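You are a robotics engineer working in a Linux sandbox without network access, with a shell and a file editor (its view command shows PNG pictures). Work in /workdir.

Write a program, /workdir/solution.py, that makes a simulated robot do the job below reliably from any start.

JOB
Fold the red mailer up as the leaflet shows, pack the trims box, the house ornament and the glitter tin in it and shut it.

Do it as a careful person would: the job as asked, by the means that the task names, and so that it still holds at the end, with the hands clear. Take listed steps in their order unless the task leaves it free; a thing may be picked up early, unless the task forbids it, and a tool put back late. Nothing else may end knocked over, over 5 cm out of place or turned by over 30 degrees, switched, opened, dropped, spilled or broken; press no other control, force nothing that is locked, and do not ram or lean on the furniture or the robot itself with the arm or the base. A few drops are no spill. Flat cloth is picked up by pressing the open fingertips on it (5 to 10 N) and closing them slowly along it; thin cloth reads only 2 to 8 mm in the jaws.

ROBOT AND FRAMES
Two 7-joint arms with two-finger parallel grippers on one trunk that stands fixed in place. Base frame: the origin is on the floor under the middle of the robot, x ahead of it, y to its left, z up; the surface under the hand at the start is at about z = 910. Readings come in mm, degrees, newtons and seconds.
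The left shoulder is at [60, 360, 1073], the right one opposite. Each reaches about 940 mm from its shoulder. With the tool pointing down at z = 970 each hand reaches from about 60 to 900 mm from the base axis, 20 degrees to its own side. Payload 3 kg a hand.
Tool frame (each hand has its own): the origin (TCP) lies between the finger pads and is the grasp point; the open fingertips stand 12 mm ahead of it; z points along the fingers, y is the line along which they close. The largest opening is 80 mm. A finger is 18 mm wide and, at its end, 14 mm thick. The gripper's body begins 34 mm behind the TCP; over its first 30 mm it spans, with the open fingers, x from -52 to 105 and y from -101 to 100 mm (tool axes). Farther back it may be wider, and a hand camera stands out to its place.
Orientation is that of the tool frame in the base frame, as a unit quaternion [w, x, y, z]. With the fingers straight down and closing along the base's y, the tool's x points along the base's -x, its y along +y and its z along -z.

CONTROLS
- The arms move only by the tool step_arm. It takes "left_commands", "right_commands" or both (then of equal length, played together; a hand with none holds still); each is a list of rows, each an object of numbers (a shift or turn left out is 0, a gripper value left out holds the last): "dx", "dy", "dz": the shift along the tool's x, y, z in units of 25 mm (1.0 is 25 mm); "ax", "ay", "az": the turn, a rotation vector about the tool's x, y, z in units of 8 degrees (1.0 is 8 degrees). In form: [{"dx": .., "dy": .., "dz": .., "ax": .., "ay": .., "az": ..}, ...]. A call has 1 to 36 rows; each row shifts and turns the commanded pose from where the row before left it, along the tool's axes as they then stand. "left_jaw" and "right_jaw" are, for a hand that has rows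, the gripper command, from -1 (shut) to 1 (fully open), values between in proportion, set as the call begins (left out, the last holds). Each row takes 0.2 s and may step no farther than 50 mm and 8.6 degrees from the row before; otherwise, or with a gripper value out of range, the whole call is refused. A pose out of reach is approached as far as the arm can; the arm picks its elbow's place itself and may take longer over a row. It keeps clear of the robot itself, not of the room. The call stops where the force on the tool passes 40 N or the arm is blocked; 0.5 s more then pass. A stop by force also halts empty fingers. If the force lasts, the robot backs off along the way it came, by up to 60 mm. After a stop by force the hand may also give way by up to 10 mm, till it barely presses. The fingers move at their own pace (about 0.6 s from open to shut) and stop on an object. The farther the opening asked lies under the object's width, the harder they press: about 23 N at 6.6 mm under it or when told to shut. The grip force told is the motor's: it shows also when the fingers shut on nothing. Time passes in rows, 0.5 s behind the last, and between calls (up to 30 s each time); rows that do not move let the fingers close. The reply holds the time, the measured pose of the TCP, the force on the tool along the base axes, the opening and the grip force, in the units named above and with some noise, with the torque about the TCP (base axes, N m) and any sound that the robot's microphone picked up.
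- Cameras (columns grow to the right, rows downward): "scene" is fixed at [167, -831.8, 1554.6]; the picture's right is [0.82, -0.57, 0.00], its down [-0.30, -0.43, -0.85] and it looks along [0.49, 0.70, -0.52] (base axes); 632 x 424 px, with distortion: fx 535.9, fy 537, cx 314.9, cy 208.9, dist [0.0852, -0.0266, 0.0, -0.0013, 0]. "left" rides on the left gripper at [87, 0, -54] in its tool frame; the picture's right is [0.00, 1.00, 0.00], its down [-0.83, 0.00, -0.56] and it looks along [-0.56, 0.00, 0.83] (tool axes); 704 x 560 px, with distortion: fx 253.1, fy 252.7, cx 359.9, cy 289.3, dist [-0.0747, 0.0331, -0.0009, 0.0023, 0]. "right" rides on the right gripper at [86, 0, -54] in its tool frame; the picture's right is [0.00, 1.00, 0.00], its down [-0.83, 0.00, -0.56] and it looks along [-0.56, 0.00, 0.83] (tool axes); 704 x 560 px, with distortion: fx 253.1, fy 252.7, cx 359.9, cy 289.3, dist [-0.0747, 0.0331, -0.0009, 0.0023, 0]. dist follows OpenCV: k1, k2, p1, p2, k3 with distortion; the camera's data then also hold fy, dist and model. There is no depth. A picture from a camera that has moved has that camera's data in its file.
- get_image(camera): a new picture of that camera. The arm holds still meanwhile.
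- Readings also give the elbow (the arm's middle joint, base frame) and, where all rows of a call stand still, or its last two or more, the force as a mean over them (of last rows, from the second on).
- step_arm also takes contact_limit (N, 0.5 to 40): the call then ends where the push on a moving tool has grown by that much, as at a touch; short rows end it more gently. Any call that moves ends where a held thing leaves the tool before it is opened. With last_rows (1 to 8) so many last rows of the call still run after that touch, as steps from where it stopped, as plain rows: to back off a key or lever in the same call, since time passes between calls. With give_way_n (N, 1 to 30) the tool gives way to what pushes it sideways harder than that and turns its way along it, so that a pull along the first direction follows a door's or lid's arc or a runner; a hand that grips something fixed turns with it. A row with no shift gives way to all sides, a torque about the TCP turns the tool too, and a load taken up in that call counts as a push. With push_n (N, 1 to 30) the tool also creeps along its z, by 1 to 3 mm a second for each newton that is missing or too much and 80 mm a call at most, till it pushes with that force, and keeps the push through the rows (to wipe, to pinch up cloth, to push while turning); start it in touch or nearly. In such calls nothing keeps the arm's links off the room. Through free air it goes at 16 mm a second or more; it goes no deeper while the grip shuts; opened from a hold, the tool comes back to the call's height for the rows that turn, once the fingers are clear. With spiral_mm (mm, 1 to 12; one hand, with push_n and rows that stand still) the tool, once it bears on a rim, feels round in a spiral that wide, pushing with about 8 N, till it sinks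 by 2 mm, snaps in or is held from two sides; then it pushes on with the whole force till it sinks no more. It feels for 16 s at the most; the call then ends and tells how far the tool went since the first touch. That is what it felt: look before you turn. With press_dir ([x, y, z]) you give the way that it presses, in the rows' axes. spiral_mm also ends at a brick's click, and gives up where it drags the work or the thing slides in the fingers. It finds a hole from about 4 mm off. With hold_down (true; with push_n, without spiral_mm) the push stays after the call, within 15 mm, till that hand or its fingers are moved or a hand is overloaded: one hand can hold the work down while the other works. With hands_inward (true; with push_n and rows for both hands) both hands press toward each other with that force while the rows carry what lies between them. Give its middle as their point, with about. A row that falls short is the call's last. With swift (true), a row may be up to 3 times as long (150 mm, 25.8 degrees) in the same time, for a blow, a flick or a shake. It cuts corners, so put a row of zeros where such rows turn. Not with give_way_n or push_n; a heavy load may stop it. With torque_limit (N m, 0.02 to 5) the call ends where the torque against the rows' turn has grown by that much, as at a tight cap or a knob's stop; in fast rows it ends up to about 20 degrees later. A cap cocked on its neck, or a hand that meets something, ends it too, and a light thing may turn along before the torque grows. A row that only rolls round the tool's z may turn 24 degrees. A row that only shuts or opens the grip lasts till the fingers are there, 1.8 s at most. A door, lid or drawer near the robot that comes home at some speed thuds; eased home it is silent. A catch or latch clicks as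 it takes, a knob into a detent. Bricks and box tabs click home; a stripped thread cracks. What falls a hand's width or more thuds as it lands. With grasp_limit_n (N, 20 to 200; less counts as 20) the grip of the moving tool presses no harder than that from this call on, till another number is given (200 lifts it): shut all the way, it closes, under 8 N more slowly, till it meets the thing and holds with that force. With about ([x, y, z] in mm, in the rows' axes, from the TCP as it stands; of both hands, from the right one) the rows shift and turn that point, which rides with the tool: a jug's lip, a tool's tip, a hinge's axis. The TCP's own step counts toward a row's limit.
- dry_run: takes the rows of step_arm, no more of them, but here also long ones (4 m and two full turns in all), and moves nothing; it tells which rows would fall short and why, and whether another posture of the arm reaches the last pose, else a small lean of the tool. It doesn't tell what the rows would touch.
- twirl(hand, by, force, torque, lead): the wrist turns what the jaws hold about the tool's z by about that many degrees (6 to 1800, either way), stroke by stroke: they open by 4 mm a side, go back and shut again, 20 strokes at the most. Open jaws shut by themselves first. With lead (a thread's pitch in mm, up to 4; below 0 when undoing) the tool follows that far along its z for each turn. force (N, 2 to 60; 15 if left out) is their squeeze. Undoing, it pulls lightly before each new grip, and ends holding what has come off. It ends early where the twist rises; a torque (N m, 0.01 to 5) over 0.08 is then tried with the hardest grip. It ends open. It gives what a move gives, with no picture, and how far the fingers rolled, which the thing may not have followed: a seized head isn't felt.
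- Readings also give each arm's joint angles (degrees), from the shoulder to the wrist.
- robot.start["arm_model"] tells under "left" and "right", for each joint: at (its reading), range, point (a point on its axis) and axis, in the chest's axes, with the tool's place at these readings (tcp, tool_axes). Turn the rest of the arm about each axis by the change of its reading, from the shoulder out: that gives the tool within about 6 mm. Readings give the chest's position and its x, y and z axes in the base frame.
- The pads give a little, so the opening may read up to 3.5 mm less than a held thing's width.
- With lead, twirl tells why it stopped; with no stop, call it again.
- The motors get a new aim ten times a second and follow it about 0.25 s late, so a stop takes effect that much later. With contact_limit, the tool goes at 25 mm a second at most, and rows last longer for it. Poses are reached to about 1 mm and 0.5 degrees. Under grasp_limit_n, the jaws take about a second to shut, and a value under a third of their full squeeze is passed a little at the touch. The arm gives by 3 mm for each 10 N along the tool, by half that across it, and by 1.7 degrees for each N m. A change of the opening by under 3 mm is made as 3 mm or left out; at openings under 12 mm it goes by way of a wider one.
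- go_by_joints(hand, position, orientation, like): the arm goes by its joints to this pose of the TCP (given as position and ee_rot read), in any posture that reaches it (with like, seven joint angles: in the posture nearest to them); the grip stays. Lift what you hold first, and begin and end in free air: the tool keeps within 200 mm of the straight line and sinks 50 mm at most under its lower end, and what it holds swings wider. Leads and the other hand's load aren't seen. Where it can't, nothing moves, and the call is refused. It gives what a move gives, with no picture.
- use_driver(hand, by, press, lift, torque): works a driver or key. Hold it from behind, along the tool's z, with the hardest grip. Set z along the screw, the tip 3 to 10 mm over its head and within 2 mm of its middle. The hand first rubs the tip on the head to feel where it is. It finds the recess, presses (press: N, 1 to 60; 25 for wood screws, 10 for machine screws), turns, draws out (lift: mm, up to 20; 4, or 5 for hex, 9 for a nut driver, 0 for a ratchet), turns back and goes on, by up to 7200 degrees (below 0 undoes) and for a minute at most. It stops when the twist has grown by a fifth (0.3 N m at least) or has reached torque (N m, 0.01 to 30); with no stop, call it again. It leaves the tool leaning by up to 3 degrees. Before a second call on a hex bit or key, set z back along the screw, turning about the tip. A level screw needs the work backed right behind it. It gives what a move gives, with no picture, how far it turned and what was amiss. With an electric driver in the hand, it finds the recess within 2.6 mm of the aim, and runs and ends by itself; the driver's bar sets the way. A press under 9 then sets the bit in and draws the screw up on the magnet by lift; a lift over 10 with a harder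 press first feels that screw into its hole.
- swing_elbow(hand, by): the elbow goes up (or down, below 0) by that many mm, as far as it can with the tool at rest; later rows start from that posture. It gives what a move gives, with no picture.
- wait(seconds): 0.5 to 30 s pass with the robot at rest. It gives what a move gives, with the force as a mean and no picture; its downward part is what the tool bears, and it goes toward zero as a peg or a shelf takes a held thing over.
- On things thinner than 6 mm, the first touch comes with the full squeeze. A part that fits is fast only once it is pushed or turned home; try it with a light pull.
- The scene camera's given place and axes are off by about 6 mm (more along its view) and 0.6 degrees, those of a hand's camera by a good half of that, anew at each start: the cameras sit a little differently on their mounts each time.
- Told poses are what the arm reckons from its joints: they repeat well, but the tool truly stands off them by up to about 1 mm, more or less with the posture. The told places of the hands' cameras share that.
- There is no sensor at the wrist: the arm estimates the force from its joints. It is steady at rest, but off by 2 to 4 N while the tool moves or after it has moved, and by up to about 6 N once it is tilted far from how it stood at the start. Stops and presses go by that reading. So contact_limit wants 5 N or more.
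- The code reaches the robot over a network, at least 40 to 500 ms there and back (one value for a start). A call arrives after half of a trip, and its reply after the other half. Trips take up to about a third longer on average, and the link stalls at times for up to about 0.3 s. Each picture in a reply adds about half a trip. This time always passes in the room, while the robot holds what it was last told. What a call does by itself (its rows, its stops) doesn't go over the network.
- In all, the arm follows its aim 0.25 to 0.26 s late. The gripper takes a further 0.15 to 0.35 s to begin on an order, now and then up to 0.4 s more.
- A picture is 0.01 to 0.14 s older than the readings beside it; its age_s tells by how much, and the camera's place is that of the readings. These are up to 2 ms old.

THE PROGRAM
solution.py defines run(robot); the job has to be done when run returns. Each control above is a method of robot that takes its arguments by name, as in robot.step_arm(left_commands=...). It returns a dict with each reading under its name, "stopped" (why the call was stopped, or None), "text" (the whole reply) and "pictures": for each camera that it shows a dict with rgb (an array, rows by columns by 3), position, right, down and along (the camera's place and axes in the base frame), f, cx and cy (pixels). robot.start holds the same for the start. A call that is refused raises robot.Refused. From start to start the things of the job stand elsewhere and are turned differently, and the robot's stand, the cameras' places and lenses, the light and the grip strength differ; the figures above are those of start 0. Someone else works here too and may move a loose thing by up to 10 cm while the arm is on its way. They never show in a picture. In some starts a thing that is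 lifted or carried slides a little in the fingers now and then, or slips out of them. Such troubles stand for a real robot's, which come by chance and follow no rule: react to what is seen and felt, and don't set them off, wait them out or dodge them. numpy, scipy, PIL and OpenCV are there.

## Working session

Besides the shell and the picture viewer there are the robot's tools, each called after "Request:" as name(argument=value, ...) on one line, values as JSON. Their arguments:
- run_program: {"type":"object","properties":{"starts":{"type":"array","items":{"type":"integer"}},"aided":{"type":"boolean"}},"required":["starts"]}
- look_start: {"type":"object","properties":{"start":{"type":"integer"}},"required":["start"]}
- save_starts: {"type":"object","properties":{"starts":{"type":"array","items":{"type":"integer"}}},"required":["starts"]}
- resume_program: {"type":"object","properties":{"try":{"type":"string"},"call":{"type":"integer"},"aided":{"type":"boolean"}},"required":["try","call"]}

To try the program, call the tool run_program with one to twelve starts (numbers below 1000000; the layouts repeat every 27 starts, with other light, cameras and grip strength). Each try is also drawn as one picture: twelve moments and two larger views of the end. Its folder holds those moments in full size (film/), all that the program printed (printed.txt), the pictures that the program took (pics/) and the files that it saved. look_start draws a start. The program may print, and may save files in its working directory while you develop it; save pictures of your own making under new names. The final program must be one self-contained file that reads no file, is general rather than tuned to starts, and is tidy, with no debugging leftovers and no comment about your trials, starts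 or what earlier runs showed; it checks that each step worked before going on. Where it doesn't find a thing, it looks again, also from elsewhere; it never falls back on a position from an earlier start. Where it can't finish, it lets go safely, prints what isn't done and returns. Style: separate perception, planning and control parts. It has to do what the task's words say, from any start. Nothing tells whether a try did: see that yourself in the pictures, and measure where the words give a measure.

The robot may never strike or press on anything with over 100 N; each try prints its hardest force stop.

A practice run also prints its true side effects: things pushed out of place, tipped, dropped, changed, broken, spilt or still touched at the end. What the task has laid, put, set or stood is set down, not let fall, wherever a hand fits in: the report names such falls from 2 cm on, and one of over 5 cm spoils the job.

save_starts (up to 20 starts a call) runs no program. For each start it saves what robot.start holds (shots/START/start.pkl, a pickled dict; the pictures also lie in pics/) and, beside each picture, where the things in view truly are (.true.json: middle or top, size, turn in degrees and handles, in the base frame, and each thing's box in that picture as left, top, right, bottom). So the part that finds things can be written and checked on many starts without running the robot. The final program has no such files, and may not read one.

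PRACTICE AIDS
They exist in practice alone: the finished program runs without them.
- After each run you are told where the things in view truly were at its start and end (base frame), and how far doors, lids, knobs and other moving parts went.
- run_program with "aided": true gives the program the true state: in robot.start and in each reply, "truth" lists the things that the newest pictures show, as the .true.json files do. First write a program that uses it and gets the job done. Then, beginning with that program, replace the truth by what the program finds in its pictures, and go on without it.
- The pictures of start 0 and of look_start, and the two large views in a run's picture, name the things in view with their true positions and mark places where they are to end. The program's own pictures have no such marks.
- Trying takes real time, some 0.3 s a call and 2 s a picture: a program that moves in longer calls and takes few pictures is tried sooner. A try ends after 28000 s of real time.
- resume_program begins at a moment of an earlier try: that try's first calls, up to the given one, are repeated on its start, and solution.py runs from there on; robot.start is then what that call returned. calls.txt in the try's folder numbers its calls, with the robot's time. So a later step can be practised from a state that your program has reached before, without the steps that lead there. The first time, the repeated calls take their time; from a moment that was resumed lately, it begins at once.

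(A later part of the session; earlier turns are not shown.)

```bash
cd /workdir; cat src/p5_control.py
```

```text
# =================================================================================================
# Control
# =================================================================================================

class OutOfReach(Trouble):
    """The arm can't follow a path; nothing of its last part was moved."""


class LostGrip(Trouble):
    """What a hand held has left its fingers."""


def rotation_between(a, b):
    return Rotation.from_matrix(a[:3, :3].T @ b[:3, :3]).as_rotvec(degrees=True)


def lean_and_azimuth(pose, hand):
    """The hand's lean as a rotation vector, and its camera's azimuth within the wrist's range."""
    z = pose[:3, 2]
    axis = np.cross((0, 0, -1.0), z)
    size = np.linalg.norm(axis)
    lean = axis / max(size, 1e-9) * bearing(-z[2], size)
    x = Rotation.from_rotvec(-lean, degrees=True).apply(pose[:3, 0])
    lowest = (-70 if hand == "left" else -290) - 60 * z[1]
    return lean, (bearing(x[0], x[1]) - lowest) % 360 + lowest


def between(a, b, hand, step, swing=7.5):
    """Poses from a to b, no more than a step and a swing apart, b included."""
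    way, rotation = b[:3, 3] - a[:3, 3], rotation_between(a, b)
    angle = np.linalg.norm(rotation)
    if angle < 25:
        def axes(k):
            return a[:3, :3] @ Rotation.from_rotvec(rotation * k, degrees=True).as_matrix()
    else:
        (lean, azimuth), (end_lean, end_azimuth) = lean_and_azimuth(a, hand), lean_and_azimuth(b, hand)
        angle = abs(end_azimuth - azimuth) + np.linalg.norm(end_lean - lean)

        def axes(k):
            leaning = Rotation.from_rotvec(lean + (end_lean - lean) * k, degrees=True).as_matrix()
            return leaning @ downward(azimuth + (end_azimuth - azimuth) * k)[:3, :3]
    count = int(np.ceil(max(np.linalg.norm(way) / step, angle / swing, 0.5) - 1e-6))
    return [make_pose(a[:3, 3] + way * k, axes(k)) for k in np.arange(1, count + 1) / count]


def rows_along(poses):
    rows = []
    for a, b in zip(poses, poses[1:]):
        values = [*apply(inverse(a), b[:3, 3]) / 25, *rotation_between(a, b) / 8]
        rows.append(dict(zip(("dx", "dy", "dz", "ax", "ay", "az"), map(float, values))))
    return rows


ELBOW_UP = (0, -25, 20, 143, 35, 36, -45)        # joint angles of either arm at its lookout
ELBOW_OUT = (-80, 45, 125, 142, -55, 40, 30)


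class Arms:
    """Moves the hands along base frame poses and keeps the newest readings."""

    ROWS = 36

    def __init__(self, robot):
        self.robot, self.reading = robot, robot.start
        self.aim = {hand: self.pose(hand) for hand in SIDES}
        self.asked = dict.fromkeys(SIDES, OPEN)
        self.leaning = {}                        # hand: how its aim was shifted to press straight
        self.trail = []                          # (poses, openings) that lead back to free air
        self.clicks = 0

    def pose(self, hand):
        quaternion = np.roll(self.reading[f"{hand}_ee_rot"], -1)
        return make_pose(self.reading[f"{hand}_position"], Rotation.from_quat(quaternion).as_matrix())

    def force(self, hand):
        return np.array(self.reading[f"{hand}_force"])

    def opening(self, hand):
        return self.reading[f"{hand}_gripper_width"]

    def view(self, camera, picture=None):
        if picture is None:
            reply = self.robot.get_image(camera=camera)
            self.clicks += "click" in self._heard(reply)
            picture = reply["pictures"][camera]
        hands = {hand: (self.pose(hand), self.opening(hand), np.array(self.reading[f"{hand}_elbow"]))
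                 for hand in SIDES}
        return View(camera, picture, hands)

    def reaches(self, paths):
        """Whether the arms can follow the paths, told without moving."""
        return self._in_reach({f"{hand}_commands": rows_along([self.aim[hand], *poses[:self.ROWS]])
                               for hand, poses in self._fill(paths, 120, 25).items()})

    def move(self, paths, jaws=None, step=40.0, settle=False, carrying=False, **options):
        """Moves each hand through its poses. jaws: the openings asked as the move begins.
        settle: the move ends in free air, where the aim can be set to the measured pose.
        Gives True if a contact_limit ended it."""
        ahead = self._fill(paths, step)
        openings = {f"{hand}_jaw": float(opening) * 2 / OPEN - 1 for hand, opening in (jaws or {}).items()}
        self.trail.append(({hand: [self.aim[hand]] for hand in paths}, dict(self.asked)))
        self.asked.update(jaws or {})
        while any(ahead.values()):
            commands = {f"{hand}_commands": rows_along([self.aim[hand], *poses[:self.ROWS]])
                        for hand, poses in ahead.items()}
            length = max(sum(np.abs(list(row.values())).sum() for row in rows) for rows in commands.values())
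            if length > 2.5 and not self._in_reach(commands):
                raise OutOfReach(f"a move of the {' and '.join(paths)} hand is out of reach")
            try:
                self.reading = self.robot.step_arm(**commands, **openings, **options)
            except self.robot.Refused as refusal:
                raise Trouble(f"a move was refused: {refusal}")
            self.clicks += "click" in self._heard(self.reading)
            stop = self.reading["stopped"]
            row = re.search(r"row (\d+)", stop or "")
            done = min(int(row.group(1)) - 1 if row else self.ROWS, len(next(iter(ahead.values()))) - bool(stop))
            for hand, poses in ahead.items():
                self.trail[-1][0][hand] += poses[:done]
                self.aim[hand] = self.trail[-1][0][hand][-1]
            ahead = {hand: poses[done:] for hand, poses in ahead.items()}
            if not stop:
                continue
            self.aim.update({hand: self.pose(hand) for hand in paths})
            if "held thing" not in stop:
                if "contact_limit" in options and "passed its limit" not in stop:
                    return True
                raise Trouble(stop.split(";")[0])
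            if carrying:
                raise LostGrip("the thing left the fingers")
            ahead = self._fill(ahead, step)
        if settle:
            self.aim.update({hand: self.pose(hand) for hand in paths})
        return False

    def take_posture(self, hand, joints):
        """Keeps the tool's pose, in free air, and bends the arm about as the joint angles say."""
        if np.abs(np.subtract(self.reading[f"{hand}_joint angles"], joints)[[0, 2]]).max() < 45:
            return
        quaternion = np.roll(Rotation.from_matrix(self.aim[hand][:3, :3]).as_quat(), 1)
        try:
            self.reading = self.robot.go_by_joints(hand=hand, position=self.aim[hand][:3, 3].tolist(),
                                                   orientation=quaternion.tolist(), like=list(joints))
        except self.robot.Refused:
            return
        self.aim[hand] = self.pose(hand)

    def set_jaws(self, hand, opening, rows=4):
        """Gives the fingers time to get to the opening or to meet something. Tells where they are."""
        self.move({hand: [self.aim[hand]] * rows}, {hand: opening})
        return self.opening(hand)

    def touch(self, hand, depth):
        """Feels its way down. Gives the fingertips' height at the touch, or None."""
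        start = self.aim[hand]
        touched = self.move({hand: [raised(start, -depth)]}, step=1, contact_limit=6)
        height = apply(self.pose(hand), (0, 0, TIP))[2]
        self.move({hand: [raised(self.aim[hand], 8)]}, settle=True)
        return height if touched else None

    def press(self, hand, pose, force):
        """Presses down at the pose and stays so, without dragging what is under the fingers."""
        self.move({hand: [raised(pose, 3)]})
        options = dict(push_n=force, press_dir=[float(-a) for a in pose[2, :3]], hold_down=True)
        self.leaning[hand] = np.zeros(3)
        self.move({hand: [self.aim[hand]] * 6}, **options)
        self.leaning[hand] = self.force(hand) * (0.3, 0.3, 0)
        self.move({hand: [shift(*self.leaning[hand]) @ self.aim[hand]] * 2}, **options)
        del self.trail[-2:]

    def ease_off(self, hand, height=20.0):
        """Ends a press."""
        start = shift(*-self.leaning.pop(hand)) @ self.aim[hand]
        try:
            self.move({hand: [raised(start, 9), raised(start, 9 + height)]}, step=3, settle=True)
        except Trouble:
            self.move({hand: [raised(self.aim[hand], height)]}, step=3, settle=True)
        self.trail.pop()

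    def forget(self, hand):
        """The hand is in free air, so its way there need never be gone back."""
        for poses, _ in self.trail:
            poses.pop(hand, None)
        self.trail = [entry for entry in self.trail if entry[0]]

    def go_back(self):
        """Takes the hands back the way they came, opening them where they had closed."""
        for hand in list(self.leaning):
            self.ease_off(hand)
        trail = list(self.trail)
        for poses, openings in reversed(trail):
            try:
                self.move({hand: path[::-1] for hand, path in poses.items()})
                for hand in poses:
                    if openings[hand] > self.asked[hand]:
                        self.set_jaws(hand, openings[hand])
            except Trouble:
                continue
        self.trail = []

    def _fill(self, paths, step, swing=7.5):
        """Equally long lists of poses, a row apart, that lead through the paths."""
        filled = {}
        for hand, path in paths.items():
            filled[hand] = [pose for a, b in zip([self.aim[hand], *path], path)
                            for pose in between(a, b, hand, step, swing)]
        count = max(map(len, filled.values()))
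        return {hand: poses + poses[-1:] * (count - len(poses)) for hand, poses in filled.items()}

    def _in_reach(self, commands):
        try:
            return self.robot.dry_run(**commands)["text"].startswith("every row is in reach")
        except self.robot.Refused:
            return False

    @staticmethod
    def _heard(reply):
        return "".join(line for line in reply["text"].splitlines() if line.startswith("heard"))
```

```bash
cd /workdir; cat src/p1_model.py src/p2_see.py
```

```text
"""Fold a roll-end mailer, pack three things in it and shut it, with two arms.

Lengths are in mm, angles in degrees, poses are 4 x 4 matrices. The mailer's frame has its origin
under the middle of the base panel, with u (x) to the right, v (y) toward the lid and z up.
The parts of this file: models, perception, planning, control and the job's steps.
"""
import itertools
import re
from functools import partial

import cv2
import numpy as np
from scipy import ndimage
from scipy.spatial.transform import Rotation

SIDES = {"right": 1, "left": -1}


class Trouble(Exception):
    """A step did not go as planned."""


# =================================================================================================
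# Models: poses, the mailer, the things and the hand
# =================================================================================================

def sin(angle):
    return np.sin(np.radians(angle))


def cos(angle):
    return np.cos(np.radians(angle))


def bearing(x, y):
    return np.degrees(np.arctan2(y, x))


def wrap(angle, period=360):
    return (angle + period / 2) % period - period / 2


def shift(x=0.0, y=0.0, z=0.0):
    pose = np.eye(4)
    pose[:3, 3] = x, y, z
    return pose


def turn(axis, angle, about=(0, 0, 0)):
    """A turn about the line along "x", "y" or "z" through the given point."""
    i, j = {"x": (1, 2), "y": (2, 0), "z": (0, 1)}[axis]
    pose = np.eye(4)
    pose[i, i] = pose[j, j] = cos(angle)
    pose[j, i], pose[i, j] = sin(angle), -sin(angle)
    pose[:3, 3] = about - pose[:3, :3] @ about
    return pose


def make_pose(position, axes):
    pose = shift(*position)
    pose[:3, :3] = axes[:3, :3]
    return pose


def inverse(pose):
    return make_pose(-pose[:3, :3].T @ pose[:3, 3], pose[:3, :3].T)


def apply(pose, points):
    return np.asarray(points, float) @ pose[:3, :3].T + pose[:3, 3]


def flat_pose(x, y, z, yaw):
    return shift(x, y, z) @ turn("z", yaw)


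def yaw_of(pose):
    return bearing(pose[0, 0], pose[1, 0])


def mirrored(pose, side):
    """A tool pose written for the mailer's right side (1), on the given side."""
    return np.diag([side, 1.0, 1, 1]) @ pose @ np.diag([1.0, side, 1, 1])


def downward(azimuth, pitch=0.0, roll=0.0):
    """The hand pointing down, its camera toward the azimuth. Pitch leans its top toward the
    camera, roll leans it toward the tool's y."""
    return turn("z", azimuth) @ np.diag([1.0, -1, -1, 1]) @ turn("y", -pitch) @ turn("x", roll)


def pointing(z, x):
    """The hand with its fingers along z and its camera toward x."""
    return make_pose((0, 0, 0), np.column_stack([x, np.cross(z, x), z]))


def placed(point, axes, tool_point=(0, 0, 0)):
    """The tool pose with these axes that has its tool_point at the point."""
    return make_pose(point - axes[:3, :3] @ tool_point, axes)


def backed(pose, distance):
    return pose @ shift(z=-distance)


def raised(pose, height):
    return shift(z=height) @ pose


CARD = 3.0                                       # thickness; the creases lie in its middle
FRONT_V, BACK_V, LID_V, TUCK_V = -54.1, 54.1, 122.1, 226.0
EAR_U, WING_U, OUTER_U, TOP_U, INNER_U, END_U = 94.9, 86.7, 98.3, 166.2, 173.1, 238.5
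FRONT_HEIGHT = 67.3


def blank_panels():
    """name: (parent, the crease's axis, its place, its sense, outline) of the flat blank."""
    def strip(u, v0, v1):
        return [(-u, v0), (u, v0), (u, v1), (-u, v1)]

    panels = {
        "base": (None, "x", 0, 0, strip(OUTER_U, FRONT_V, BACK_V)),
        "front": ("base", "x", FRONT_V, -1, strip(EAR_U, FRONT_V - FRONT_HEIGHT, FRONT_V)),
        "back": ("base", "x", BACK_V, 1, strip(EAR_U, BACK_V, LID_V)),
        "lid": ("back", "x", LID_V, 1, strip(WING_U, LID_V, TUCK_V)),
        "tuck": ("lid", "x", TUCK_V, 1, [(-82, TUCK_V), (82, TUCK_V), (82, 270), (76, 281),
                                         (65, 286.6), (-65, 286.6), (-76, 281), (-82, 270)]),
    }
    ear = [(EAR_U, 57), (144.3, 57), (144.3, 103.7), (118, 118.2), (EAR_U, 119.3)]
    flaps = {
        "front ear": ("front", EAR_U, [(u, -v) for u, v in ear]),
        "back ear": ("back", EAR_U, ear),
        "wing": ("lid", WING_U, [(WING_U, 123), (105, 127.6), (123, 140), (136, 153.5), (145.3, 168.5),
                                 (145.3, 198), (WING_U, 219.3)]),
        "outer": ("base", OUTER_U, [(OUTER_U, -55.4), (TOP_U, -55.4), (TOP_U, 55.4),
                                    (OUTER_U, 55.4)]),
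        "top": ("outer", TOP_U, [(TOP_U, -51.4), (INNER_U, -51.4), (INNER_U, 51.4), (TOP_U, 51.4)]),
        "inner": ("top", INNER_U, [(INNER_U, -51.4), (END_U, -47.9), (END_U, 47.9), (INNER_U, 51.4)]),
    }
    for (side, sign), (name, (parent, u, outline)) in itertools.product(SIDES.items(), flaps.items()):
        parent = f"{side} {parent}" if parent in flaps else parent
        panels[f"{side} {name}"] = (parent, "y", sign * u, -sign, [(sign * a, b) for a, b in outline])
    return panels


PANELS = blank_panels()
CREASES = list(PANELS)[1:]


def crease_turn(name, angle):
    """How a panel moves against its parent when its crease is folded by the angle."""
    _, axis, place, sense, _ = PANELS[name]
    about = (0, place, CARD / 2) if axis == "x" else (place, 0, CARD / 2)
    return turn(axis, sense * angle, about)


def mailer_pose(state):
    return flat_pose(state["x"], state["y"], state["z"], state["yaw"])


def panel_poses(state):
    """The poses of all panels, from a state that holds x, y, z, yaw and the creases' angles."""
    poses = {"base": mailer_pose(state)}
    for name in CREASES:
        poses[name] = poses[PANELS[name][0]] @ crease_turn(name, state[name])
    return np.array(list(poses.values()))


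THING_HEIGHT = 18.0
THINGS = {                                       # outlines seen from above; the width is along x
    "trims box": [(-25, -40), (25, -40), (25, 40), (-25, 40)],
    "house ornament": [(-25, -37.5), (25, -37.5), (25, 12.5), (0, 37.5), (-25, 12.5)],
    "glitter tin": [(26 * cos(a), 26 * sin(a)) for a in range(0, 360, 20)],
}

TIP = 12.0                                       # the fingertips stand this far ahead of the TCP
FINGER = 14.0                                    # a fingertip's thickness
HALF_FINGER = 9.0                                # half of its width
OPEN = 80.0
WRIST = 220.0                                    # the wrist lies this far behind the TCP


def corners(xs, ys, zs):
    return list(itertools.product(xs, ys, zs))


def hand_parts(opening):
    """The gripper as convex parts, each given by its corners in the tool frame."""
    parts = [
        corners((-19, 19), (-101, 101), (-34,)) + corners((-26, 26), (-98, 98), (-100,)),
        corners((-34, 34), (-90, 90), (-105, -150)),
        corners((-52, -26), (-17, 17), (-45, -82)),
        [(x, y, z) for x, z in ((78, -61), (96, -48), (110, -69), (91, -83)) for y in (-14, 14)],
        [(x, y, z) for x, z in ((26, -90), (26, -102), (82, -66), (86, -78)) for y in (-6, 6)],
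        [(45 * cos(a), 45 * sin(a), z) for a in range(0, 360, 45) for z in (-105, -WRIST - 50)],
    ]
    for s in (1, -1):
        pad, back = s * opening / 2, s * (opening / 2 + FINGER)
        waist = corners((-HALF_FINGER, HALF_FINGER), (pad, back), (-8,))
        parts.append(waist + corners((-HALF_FINGER, HALF_FINGER), (pad, back), (TIP,)))
        parts.append(waist + corners((-10.5, 10.5), (pad + 2 * s, back + 12 * s), (-34,)))
    return [np.array(part, float) for part in parts]


def wire_points(part, count):
    """Points on the lines between all the corners of a convex part."""
    first, second = np.triu_indices(len(part), 1)
    share = np.linspace(0, 1, count)[:, None, None]
    return (part[first] * share + part[second] * (1 - share)).reshape(-1, 3)


# =================================================================================================
# Perception
# =================================================================================================

MOUNT_KEYS = {camera: [f"{camera} mount {i}" for i in range(6)] for camera in (*SIDES, "scene")}


def sample(image, pixels):
    """The image's values at (..., 2) pixel places; 0 outside of it."""
    flat = np.clip(pixels, -9, 9999).reshape(-1, pixels.shape[-2], 2).astype(np.float32)
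    values = cv2.remap(image, flat, None, cv2.INTER_LINEAR, borderValue=0)
    return values.reshape(pixels.shape[:-1] + image.shape[2:])


class View:
    """A picture without its distortion, with what in it is red and what the robot hides."""

    def __init__(self, camera, picture, hands):
        """hands: name: (pose, opening, elbow) at the time of the picture."""
        self.camera = camera
        self.focal = np.array([picture["f"], picture.get("fy", picture["f"])])
        self.centre = np.array([picture["cx"], picture["cy"]])
        axes = np.column_stack([picture[key] for key in ("right", "down", "along")])
        self.told = make_pose(picture["position"], Rotation.from_matrix(axes).as_matrix())
        lens = np.diag([*self.focal, 1.0])
        lens[:2, 2] = self.centre
        distortion = np.array(picture.get("dist", np.zeros(5)), float)
        rgb = np.asarray(picture["rgb"], np.float32)
        self.rgb = cv2.GaussianBlur(cv2.undistort(rgb, lens, distortion), (0, 0), 0.6)
        covered = cv2.undistort(np.ones(rgb.shape[:2], np.float32), lens, distortion) > 0.99
        shown = (covered & ~self._robot_mask(hands)).astype(np.uint8)
        self.shown = cv2.erode(shown, np.ones((7, 7)), borderValue=0).astype(np.float32)
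        r, g, b = cv2.split(self.rgb)
        self.red_level = np.maximum(np.minimum(r - g, r - 2 * g + b), 0)
        self.red = np.clip((self.red_level / (r + 12) - 0.12) / 0.3, 0, 1)

    def pose(self, state):
        """The camera's pose, corrected by the mount errors that the state holds."""
        error = [state.get(key, 0.0) for key in MOUNT_KEYS[self.camera]]
        return self.told @ make_pose(error[:3], Rotation.from_rotvec(error[3:], True).as_matrix())

    def project(self, points, state):
        """Pixels of base frame points; those behind the camera land far outside."""
        local = apply(inverse(self.pose(state)), points)
        pixels = local[..., :2] / np.maximum(local[..., 2:], 1) * self.focal + self.centre
        return np.where(local[..., 2:] > 5, np.clip(pixels, -9000, 9000), -9000)

    def rays(self, pixels, state):
        local = np.concatenate([(pixels - self.centre) / self.focal, np.ones_like(pixels[:, :1])], 1)
        return local @ self.pose(state)[:3, :3].T

    def _robot_mask(self, hands):
        mask = np.zeros(self.rgb.shape[:2], np.uint8)
        cube = np.array(corners((-55, 55), (-55, 55), (-55, 55)))
        for name, (pose, opening, elbow) in hands.items():
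            parts = [apply(pose, part) for part in hand_parts(opening)]
            if name == self.camera:
                parts = parts[:1] + parts[6:]
            else:
                parts.append(np.vstack([apply(pose, (0, 0, -WRIST)) + cube, elbow + cube]))
            for part in parts:
                pixels = self.project(wire_points(part, 9), {})
                pixels = pixels[pixels[:, 0] > -9000]
                if len(pixels) > 2:
                    cv2.fillConvexPoly(mask, cv2.convexHull(pixels.astype(np.int32)), 1)
        margin = 5 if self.camera == "scene" else 17
        return cv2.dilate(mask, np.ones((margin, margin))) > 0


class Rims:
    """Points along the rims of all panels, and the panels' outlines as half planes."""

    def __init__(self, spacing=5.0):
        points, normals, panel, self.planes = [], [], [], []
        for index, (*_, outline) in enumerate(PANELS.values()):
            outline = np.array(outline, float)
            planes = []
            for a, b in zip(outline, np.roll(outline, -1, 0)):
                length = np.linalg.norm(b - a)
                normal = np.array([b[1] - a[1], a[0] - b[0]]) / length
                normal *= np.sign(normal @ (a - outline.mean(0)))
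                planes.append([*normal, -normal @ a])
                count = max(1, int(length / spacing))
                points += [a + (b - a) * (k + 0.5) / count for k in range(count)]
                normals += [normal] * count
                panel += [index] * count
            self.planes.append(np.array(planes))
        self.points, self.normals, self.panel = np.array(points), np.array(normals), np.array(panel)
        self.cut = np.array([not self._is_crease(p) for p in self.points])

    def _is_crease(self, point):
        return sum((planes[:, :2] @ point + planes[:, 2]).max() < 0.1 for planes in self.planes) > 1

    def depths(self, poses, eye, rays):
        """For each ray from the eye, how many ray lengths away it meets the nearest panel."""
        nearest = np.full(len(rays), np.inf)
        for pose, planes in zip(poses, self.planes):
            start, along = apply(inverse(pose), eye), rays @ pose[:3, :3]
            depth = (CARD * (start[2] > CARD / 2) - start[2]) / (along[:, 2] + 1e-9)
            spot = start[:2] + depth[:, None] * along[:, :2]
            hit = (depth > 0) & ((spot @ planes[:, :2].T + planes[:, 2]).max(1) < 0)
            nearest = np.where(hit, np.minimum(nearest, depth), nearest)
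        return nearest

    def contour(self, view, state):
        """The rim points at which red should end in this view: their panels, their places on
        these, their pixels and the outward directions there."""
        poses, eye = panel_poses(state), view.pose(state)[:3, 3]
        eyes = np.array([apply(inverse(pose), eye) for pose in poses])[self.panel]
        face = CARD * (eyes[:, 2] > CARD / 2)
        local = np.column_stack([self.points, face])

        def pixels_at(offset):
            return view.project(on_panels(poses, self.panel, local + offset), state)

        pixels = pixels_at(0)
        zero = np.zeros(len(local))
        along = pixels_at(np.column_stack([-self.normals[:, 1], self.normals[:, 0], zero])) - pixels
        out = along[:, ::-1] * (1, -1) / (np.linalg.norm(along, axis=1, keepdims=True) + 1e-9)
        out *= np.sign(((pixels_at(np.column_stack([self.normals, zero])) - pixels) * out).sum(1))[:, None]
        cut_width = ((pixels_at(np.column_stack([zero, zero, CARD - 2 * face])) - pixels) * out).sum(1)
        rays = on_panels(poses, self.panel, local) - eye
        in_front = self.depths(poses, eye, rays) > 1 - 1.5 / np.linalg.norm(rays, axis=1)
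        outside, inside = (np.isfinite(self.depths(poses, eye, view.rays(pixels + d * out, state)))
                           for d in (3, -3))
        standing = np.abs(poses[self.panel, 2, 2]) < 0.9
        use = in_front & inside & (~outside | (self.cut & standing & (cut_width > 1.5)))
        use &= sample(view.shown, pixels) > 0.99
        return self.panel[use], local[use], pixels[use], out[use]


def on_panels(poses, panel, local):
    return np.einsum("nij,nj->ni", poses[panel, :3, :3], local) + poses[panel, :3, 3]


RIMS = Rims()


def find_edges(level, soft, pixels, out, reach):
    """Searches along the outward lines for the places where a colour ends. soft says how surely a
    pixel has that colour, level how much of it. Gives the offsets in pixels, NaN where none."""
    steps = np.arange(-reach - 3, reach + 3.01, 0.5)
    line = pixels[:, None] + steps[None, :, None] * out[:, None]
    drop = -ndimage.gaussian_filter1d(sample(soft, line), 2.0, axis=1, order=1, mode="nearest")
    best = np.argmax(drop * np.exp(-(steps / reach) ** 2 / 2) * (np.abs(steps) <= reach), axis=1)
    slope = np.maximum(-np.gradient(sample(level, line), axis=1), 0) ** 2
    slope *= np.abs(steps - steps[best][:, None]) <= 2.5
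    offsets = slope @ steps / (slope.sum(1) + 1e-9)
    return np.where(drop[np.arange(len(best)), best] > 0.05, offsets, np.nan)


def solve(misses, state, prior, spread, scale, nudge=0.05):
    """A few robust Gauss-Newton steps on the keys of spread, which pulls them toward the prior."""
    state, keys = dict(state), list(spread)
    pull = np.array([1 / spread[key] ** 2 for key in keys])
    miss = misses(state)
    slopes = np.column_stack([(misses({**state, key: state[key] + nudge}) - miss) / nudge for key in keys])
    away = np.array([state[key] - prior[key] for key in keys])
    step = np.zeros(len(keys))
    for _ in range(6):
        weights = 0.3 / (1 + ((miss + slopes @ step) / scale) ** 2) ** 2 / scale ** 2
        normal = (slopes.T * weights) @ slopes + np.diag(pull)
        step = -np.linalg.solve(normal, (slopes.T * weights) @ miss + pull * away)
    state.update({key: state[key] + change for key, change in zip(keys, step)})
    return state, miss + slopes @ step


def fit_mailer(views, prior, spread, reaches=(14, 9, 6, 4, 3, 3)):
    """Fits the mailer's rims to the red in the views. Gives the state and the share of the rims
    that was found where the state has them."""
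    state, share = dict(prior), 0.0
    for reach in reaches:
        found, expected = [], 0
        for view in views:
            panel, local, pixels, out = RIMS.contour(view, state)
            expected += len(panel)
            if len(panel):
                offsets = find_edges(view.red_level, view.red, pixels, out, reach)
                edges = pixels + np.nan_to_num(offsets)[:, None] * out
                ok = np.isfinite(offsets) & (sample(view.shown, edges) > 0.99)
                found.append((view, panel[ok], local[ok], edges[ok], out[ok]))
        if sum(len(item[1]) for item in found) < 20:
            return state, 0.0

        def misses(guess):
            poses = panel_poses(guess)
            return np.concatenate([((view.project(on_panels(poses, panel, local), guess) - edges) * out).sum(1)
                                   for view, panel, local, edges, out in found])

        state, miss = solve(misses, state, prior, spread, max(reach / 2.5, 1.0))
        share = np.count_nonzero(np.abs(miss) < 1.5) / expected
    return state, share


class Overlap:
    """Scores states by how much red their panels cover, less what they cover that isn't red."""

    SHRINK = 3

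    def __init__(self, views):
        self.views = views
        self.gains = [((2 * view.red - 1) * view.shown)[::self.SHRINK, ::self.SHRINK] for view in views]
        self.outlines = [np.array([(u, v, CARD / 2) for u, v in panel[-1]]) for panel in PANELS.values()]
        self.breaks = np.cumsum([len(outline) for outline in self.outlines])[:-1]

    def __call__(self, state):
        points = np.vstack([apply(*pair) for pair in zip(panel_poses(state), self.outlines)])
        score = 0.0
        for view, gain in zip(self.views, self.gains):
            mask = np.zeros(gain.shape, np.uint8)
            for outline in np.split(view.project(points, state), self.breaks):
                if outline.min() > -9000:
                    cv2.fillConvexPoly(mask, np.int32(outline * 8 / self.SHRINK), 1, shift=3)
            score += gain[mask > 0].sum()
        return score

    def scan(self, state, **choices):
        """The best of all combinations of the choices, the first of them where several are equal."""
        options = ({**state, **dict(zip(choices, values))} for values in itertools.product(*choices.values()))
        return max(options, key=self)


class Grid:
    """Cells on a level plane: rows go along the base's x, columns along its y."""

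    def __init__(self, x_range, y_range, cell):
        self.cell, self.corner = cell, np.array([x_range[0], y_range[0]], float)
        self.x, self.y = np.meshgrid(np.arange(*x_range, cell), np.arange(*y_range, cell), indexing="ij")

    def index(self, points):
        return (np.asarray(points)[..., :2] - self.corner) / self.cell

    def place(self, index):
        return self.corner + np.asarray(index) * self.cell

    def points(self, z):
        return np.stack([self.x, self.y, np.full(self.x.shape, z)], -1)

    def pixels(self, view, z, state):
        return view.project(self.points(z), state)

    def cover(self, outlines):
        """The cells under convex outlines."""
        mask = np.zeros(self.x.shape, np.uint8)
        for outline in outlines:
            cv2.fillConvexPoly(mask, np.int32(self.index(outline)[:, ::-1] * 8), 1, shift=3)
        return mask > 0


def blank_outlines(pose):
    return [apply(pose, [(u, v, 0) for u, v in panel[-1]]) for panel in PANELS.values()]


def search_blank(views, state):
    """Looks for the flat blank anywhere in reach. Gives the state and the share of it seen red."""
    grid = Grid((0, 1400), (-800, 900), 6.0)
    red, shown = np.zeros((2, *grid.x.shape), np.float32)
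    for view in views:
        pixels = grid.pixels(view, state["z"] + CARD, state)
        red += sample(view.red * view.shown, pixels)
        shown += sample(view.shown, pixels)
    evidence = ((2 * red - shown) / np.maximum(shown, 1)).astype(np.float32)
    patch = Grid((-306, 307), (-306, 307), grid.cell)
    best = (-np.inf, state)
    for yaw in range(-180, 180, 4):
        shape = patch.cover(blank_outlines(turn("z", yaw))).astype(np.float32)
        scores = cv2.matchTemplate(evidence, shape, cv2.TM_CCORR) / shape.sum()
        x, y = grid.place(np.unravel_index(scores.argmax(), scores.shape)) - patch.corner
        best = max(best, (scores.max(), {**state, "x": x, "y": y, "yaw": yaw}), key=lambda b: b[0])
    return best[1], best[0]
```

```bash
cd /workdir; cat src/p3_things.py src/p3_world.py
```

```text
def top_colours(name, x, y):
    """How a thing that lies on the dark counter looks from above, at these places on it."""
    white = (225, 225, 225)
    if name == "trims box":
        layers = [(True, (55, 105, 65)), ((y > -10) & (np.abs(x) < (32 - y) * 0.345), white),
                  ((np.abs(x) < 19) & (np.abs(y + 24.5) < 4), (105, 145, 115))]
    elif name == "house ornament":
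        column, row = np.abs(np.abs(x) - 13.7) < 7, np.abs(wrap(y - 3, 28.3)) < 7
        layers = [(True, (70, 70, 75)), (column | row, (125, 125, 125)), (column & row, white),
                  ((np.abs(x) < 5.5) & (y < -12), (150, 55, 60)),
                  ((np.abs(x) < 5.5) & (np.abs(y - 8) < 5.5), (215, 185, 100))]
    else:
        radius, angle = np.hypot(x, y), np.abs(wrap(bearing(x, y), 60))
        out, aside = radius * cos(angle), radius * sin(angle)
        twigs = (aside < 4) & ((np.abs(out - aside - 9) < 1) | (np.abs(out - aside - 13) < 0.7))
        layers = [(True, (55, 85, 160)), ((radius < 18) & ((aside < 0.9) | twigs), white)]
    colours = np.full((*x.shape, 3), 50, np.float32)
    for where, colour in layers:
        colours[where & (depth_in(THINGS[name], x, y) > 0)] = colour
    return colours


def depth_in(outline, x, y):
    """How far places lie inside a convex, counter-clockwise outline."""
    outline = np.array(outline, float)
    sides = np.roll(outline, -1, 0) - outline
    sides /= np.linalg.norm(sides, axis=1, keepdims=True)
    return np.min([dx * (y - b) - dy * (x - a) for (a, b), (dx, dy) in zip(outline, sides)], 0)


def features(rgb):
    """Brightness and, weighted more, two colour differences."""
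    return (rgb @ np.array([[0.33, 1.5, -0.5], [0.33, -1.5, -0.5], [0.33, 0, 1]])).astype(np.float32)


def detail(view, points, state):
    """How many pixels of the view a square mm of a level face at the points fills."""
    to_eye = view.pose(state)[:3, 3] - points
    return view.focal.prod() * np.maximum(to_eye[..., 2], 0) / np.linalg.norm(to_eye, axis=-1) ** 3


def search_things(views, state, names, grid, z):
    """Looks for the things' tops at that height. Gives the likeliest poses of each thing's foot."""
    points, blend, weights = grid.points(z), 0, 1e-9
    for view in views:
        pixels = view.project(points, state)
        weight = (sample(view.shown, pixels) * detail(view, points, state) ** 2)[..., None]
        blend, weights = blend + weight * sample(view.rgb, pixels), weights + weight
    seen = cv2.GaussianBlur(features(blend / weights), (0, 0), 2 / grid.cell)
    patch = Grid((-16 * grid.cell, 17 * grid.cell), (-16 * grid.cell, 17 * grid.cell), grid.cell)
    found = {}
    for name in names:
        yaws, scores = np.arange(0, 60 if name == "glitter tin" else 360, 12), []
        for yaw in yaws:
            x, y, _ = np.moveaxis(apply(turn("z", -yaw), patch.points(0)), -1, 0)
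            pattern = cv2.GaussianBlur(features(top_colours(name, x, y)), (0, 0), 2 / grid.cell)
            mask = np.float32(depth_in(THINGS[name], x, y) > -7)
            pattern = (pattern - pattern[mask > 0].mean(0)) * mask[..., None]
            sums, squares = (cv2.filter2D(image, -1, mask) for image in (seen, seen ** 2))
            spread = np.sqrt(np.maximum(squares - sums ** 2 / mask.sum(), 0).sum(-1) + 100 * mask.sum())
            match = sum(cv2.filter2D(seen[..., k], -1, pattern[..., k]) for k in range(3))
            scores.append(match / spread / np.linalg.norm(pattern))
        best = np.max(scores, 0)
        peaks = np.argwhere(best == ndimage.maximum_filter(best, int(30 / grid.cell)))
        peaks = peaks[np.argsort(-best[tuple(peaks.T)])[:3]]
        found[name] = [flat_pose(*grid.place(peak), z - THING_HEIGHT,
                                 yaws[np.argmax([score[tuple(peak)] for score in scores])]) for peak in peaks]
    return found


def fit_thing(views, state, name, pose, spread=(10, 10, 0, 0, 0, 15)):
    """Fits a thing's pose to the views, as freely as the spread (three shifts, three turns) says.
    Gives the pose and how well its top matches, from 0 to 1."""
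    grid = Grid((-42, 42.1), (-42, 42.1), 0.5)
    inside = depth_in(THINGS[name], grid.x, grid.y)[::3, ::3] > 2
    points = grid.points(THING_HEIGHT)[::3, ::3][inside]
    pattern = cv2.GaussianBlur(features(top_colours(name, grid.x, grid.y)), (0, 0), 2.4)[::3, ::3][inside]

    def standard(values, use):
        """Without the even slope that glare adds, and of unit spread."""
        ramps = points[use] / 20
        values = values - ramps @ np.linalg.lstsq(ramps, values, rcond=None)[0]
        return values.ravel() / np.sqrt((values ** 2).sum(1).mean() + 25)

    def moved(change):
        values = [change.get(k, 0.0) for k in range(6)]
        return pose @ make_pose(values[:3], Rotation.from_rotvec(values[3:], True).as_matrix())

    def pairs(change):
        for view, use in usable:
            pixels = view.project(apply(moved(change), points[use]), state)
            yield standard(features(sample(view.rgb, pixels)), use), standard(pattern[use], use)

    def misses(change):
        return np.concatenate([seen - wanted for seen, wanted in pairs(change)])

    usable = [(view, sample(view.shown, view.project(apply(pose, points), state)) > 0.99) for view in views]
    usable = [(view, use) for view, use in usable if use.mean() > 0.5]
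    sharpness = [detail(view, pose[:3, 3], state) * use.mean() ** 4 for view, use in usable]
    usable = [pair for pair, sharp in zip(usable, sharpness) if sharp > max(sharpness) / 3]
    if not usable:
        return pose, 0.0
    spread = {k: value for k, value in enumerate(spread) if value}
    change = prior = dict.fromkeys(spread, 0.0)
    for _ in range(9):
        change, _ = solve(misses, change, prior, spread, 1.5, nudge=0.4)
    return moved(change), max(np.corrcoef(*pair)[0, 1] for pair in pairs(change))


def bare_counter(view, state):
    """Which pixels have the colour of the counter round the mailer, and which are also smooth."""
    ring = apply(mailer_pose(state), [(280 * cos(a), 70 + 260 * sin(a), 0) for a in range(0, 360, 3)])
    ring = view.project(ring, state)
    colours = sample(view.rgb, ring)[sample(view.shown, ring) > 0.99]
    if len(colours) < 15:
        return np.zeros((2, *view.shown.shape), np.float32)
    level = colours.mean(1)
    relative = (view.rgb + 10) / (np.median(colours[level <= np.percentile(level, 70)], 0) + 10)
    plain = (relative.max(-1) < 1.9) & (np.ptp(relative, axis=-1) < 0.22 * relative.mean(-1))
    shade = np.log(relative.mean(-1))
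    rough = np.abs(cv2.GaussianBlur(shade, (0, 0), 0.8) - cv2.GaussianBlur(shade, (0, 0), 3))
    smooth = cv2.GaussianBlur(rough, (0, 0), 3) < 0.02
    return np.float32([plain * view.shown, (plain & smooth) * view.shown])


def find_counter_edge(views, state):
    """The counter's front edge as (x at y = 0, x per y), or None. Seen from over the counter it is
    a long line of change, with bare counter behind it, that keeps its place from view to view."""
    grid = Grid((200, 760), (-400, 520), 2.0)
    slopes = np.arange(-0.06, 0.061, 0.003)
    lines = 0
    for view in views:
        pixels = grid.pixels(view, state["z"], state)
        colours = np.log(cv2.GaussianBlur(sample(view.rgb, pixels), (7, 1), 0) + 15)
        change = np.minimum(np.linalg.norm(np.gradient(colours, axis=0), axis=-1), 0.2)
        blank = cv2.dilate(sample(view.red, pixels), np.ones((9, 9))) > 0.5
        plain = sample(bare_counter(view, state)[0], pixels)
        foreign = sample(view.shown, pixels) * (1 - plain) * ~blank
        behind = np.roll(cv2.blur(plain, (1, 9)), -8, 0) * (1 - np.roll(cv2.blur(foreign, (1, 61)), -34, 0)) ** 2
        change *= (sample(view.shown, pixels) > 0.99) & ~blank & (grid.x < view.pose(state)[0, 3] - 10)
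        change *= behind * np.minimum(detail(view, grid.points(state["z"]), state), 0.5)
        shears = [np.array([[1, 0, 0], [k, 1, k * grid.corner[1] / grid.cell]]) for k in slopes]
        sums = np.array([cv2.warpAffine(change, shear, change.shape[::-1],
                                        flags=cv2.WARP_INVERSE_MAP + cv2.INTER_LINEAR).sum(1) for shear in shears])
        lines = lines + np.sqrt(np.maximum(sums - ndimage.median_filter(sums, (1, 15)), 0) + 0.5) - np.sqrt(0.5)
    k, row = np.unravel_index(lines[:, 2:-2].argmax(), lines[:, 2:-2].shape)
    peak = lines[k, row:row + 5]
    if peak.max() < 2:
        return None
    return grid.corner[0] + grid.cell * np.average(row + np.arange(5), weights=peak ** 2), slopes[k]


LEVELS = np.array([3, 12, 24, 40, 60, 85, 110, 150, 200, 260])


def carve_heights(views, state, grid):
    """How high something may stand on each cell: all that no view sees through to bare counter."""
    points = np.array([grid.points(state["z"] + level) for level in LEVELS])
    open_ground, free = np.zeros(grid.x.shape, bool), np.zeros(points.shape[:-1], bool)
    for view in views:
        plain, smooth = bare_counter(view, state)
        pixels = view.project(points, state)
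        open_ground |= sample(cv2.erode(plain, np.ones((3, 3))), pixels[0]) > 0.99
        free |= sample(smooth, pixels) > 0.99
    open_ground |= ndimage.binary_dilation(grid.cover(blank_outlines(mailer_pose(state))))
    heights = np.concatenate([[0], LEVELS[1:], [500]])[np.cumprod(~free, 0).sum(0)]
    return np.where(ndimage.binary_dilation(~open_ground), heights, 0.0)


class World:
    """What is known of the mailer, the things and the cameras' mounts."""

    MOUNT_SPREAD = {key: size * (1.7 if camera == "scene" else 1) for camera, keys in MOUNT_KEYS.items()
                    for key, size in zip(keys, (3.5, 3.5, 4.5, 0.35, 0.35, 0.35))}

    def __init__(self, z):
        self.state = {**dict.fromkeys([*CREASES, *self.MOUNT_SPREAD, "x", "y", "yaw"], 0.0), "z": z}
        self.things = {}                         # name: the pose of its foot

    @property
    def mailer(self):
        return mailer_pose(self.state)

    def expect(self, pose):
        self.state.update(x=pose[0, 3], y=pose[1, 3], yaw=yaw_of(pose))

    def calibrate(self, views, freedom=1.0):
        """Fits the cameras' mounts together with the flat blank. Tells whether all agrees."""
        spread = {key: size * freedom for key, size in self.MOUNT_SPREAD.items()}
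        self.state, share = fit_mailer(views, self.state, {"x": 20, "y": 20, "yaw": 5, **spread})
        return share > 0.7

    def track(self, views, moved):
        """Fits the mailer to new views; moved: crease: the angle it should now have. Tells whether
        it was found."""
        prior = {**self.state, **moved}
        spread = {"x": 8, "y": 8, "yaw": 4, **{name: 8 if name in moved else 2 for name in CREASES}}
        state, share = fit_mailer(views, prior, spread)
        if share < 0.7:
            other, other_share = fit_mailer(views, self._search(views, prior, moved), spread)
            if other_share > share + 0.05:
                state, share = other, other_share
        self.state, self.share = (state if share > 0.45 else prior), share
        return share > 0.45

    def _search(self, views, state, moved):
        """The state that covers the red best, wherever the mailer is and however the folds went."""
        overlap = Overlap(views)
        for reach in (24, 8):
            offsets = sorted(np.arange(-5, 6) * reach, key=abs)[:11 if reach > 8 else 5]
            state = overlap.scan(state, x=state["x"] + np.array(offsets), y=state["y"] + np.array(offsets))
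            state = overlap.scan(state, yaw=state["yaw"] + np.array(offsets) / 4)
            for name, angle in moved.items():
                state = overlap.scan(state, **{name: sorted(range(-12, 112, 8), key=lambda a: abs(a - angle))})
        return state

    def find_things(self, views, names, height=0.0):
        """Searches the counter for things. Gives the names of those that were not found."""
        grid, z = Grid((350, 1020), (-600, 600), 3.0), self.state["z"] + height + THING_HEIGHT
        missing = []
        for name, guesses in search_things(views, self.state, names, grid, z).items():
            pose, match = max((fit_thing(views, self.state, name, guess) for guess in guesses), key=lambda fit: fit[1])
            if match > GOOD_MATCH[name]:
                self.things[name] = pose
            else:
                missing.append(name)
        return missing

    def track_thing(self, views, name):
        """Tells whether the thing was found again, at its last place or elsewhere."""
        pose, match = fit_thing(views, self.state, name, self.things[name])
        if match > GOOD_MATCH[name] - 0.25 * (displacement(name, pose, self.things[name]) < 6):
            self.things[name] = pose
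            return True
        return not self.find_things(views, [name])


def displacement(name, a, b):
    """How far a thing's outline lies apart in two poses."""
    outline = [(0, 0, 0)] if name == "glitter tin" else [(x, y, 0) for x, y in THINGS[name]]
    return np.linalg.norm(apply(a, outline) - apply(b, outline), axis=1).max()


GOOD_MATCH = {"trims box": 0.82, "house ornament": 0.82, "glitter tin": 0.66}
```

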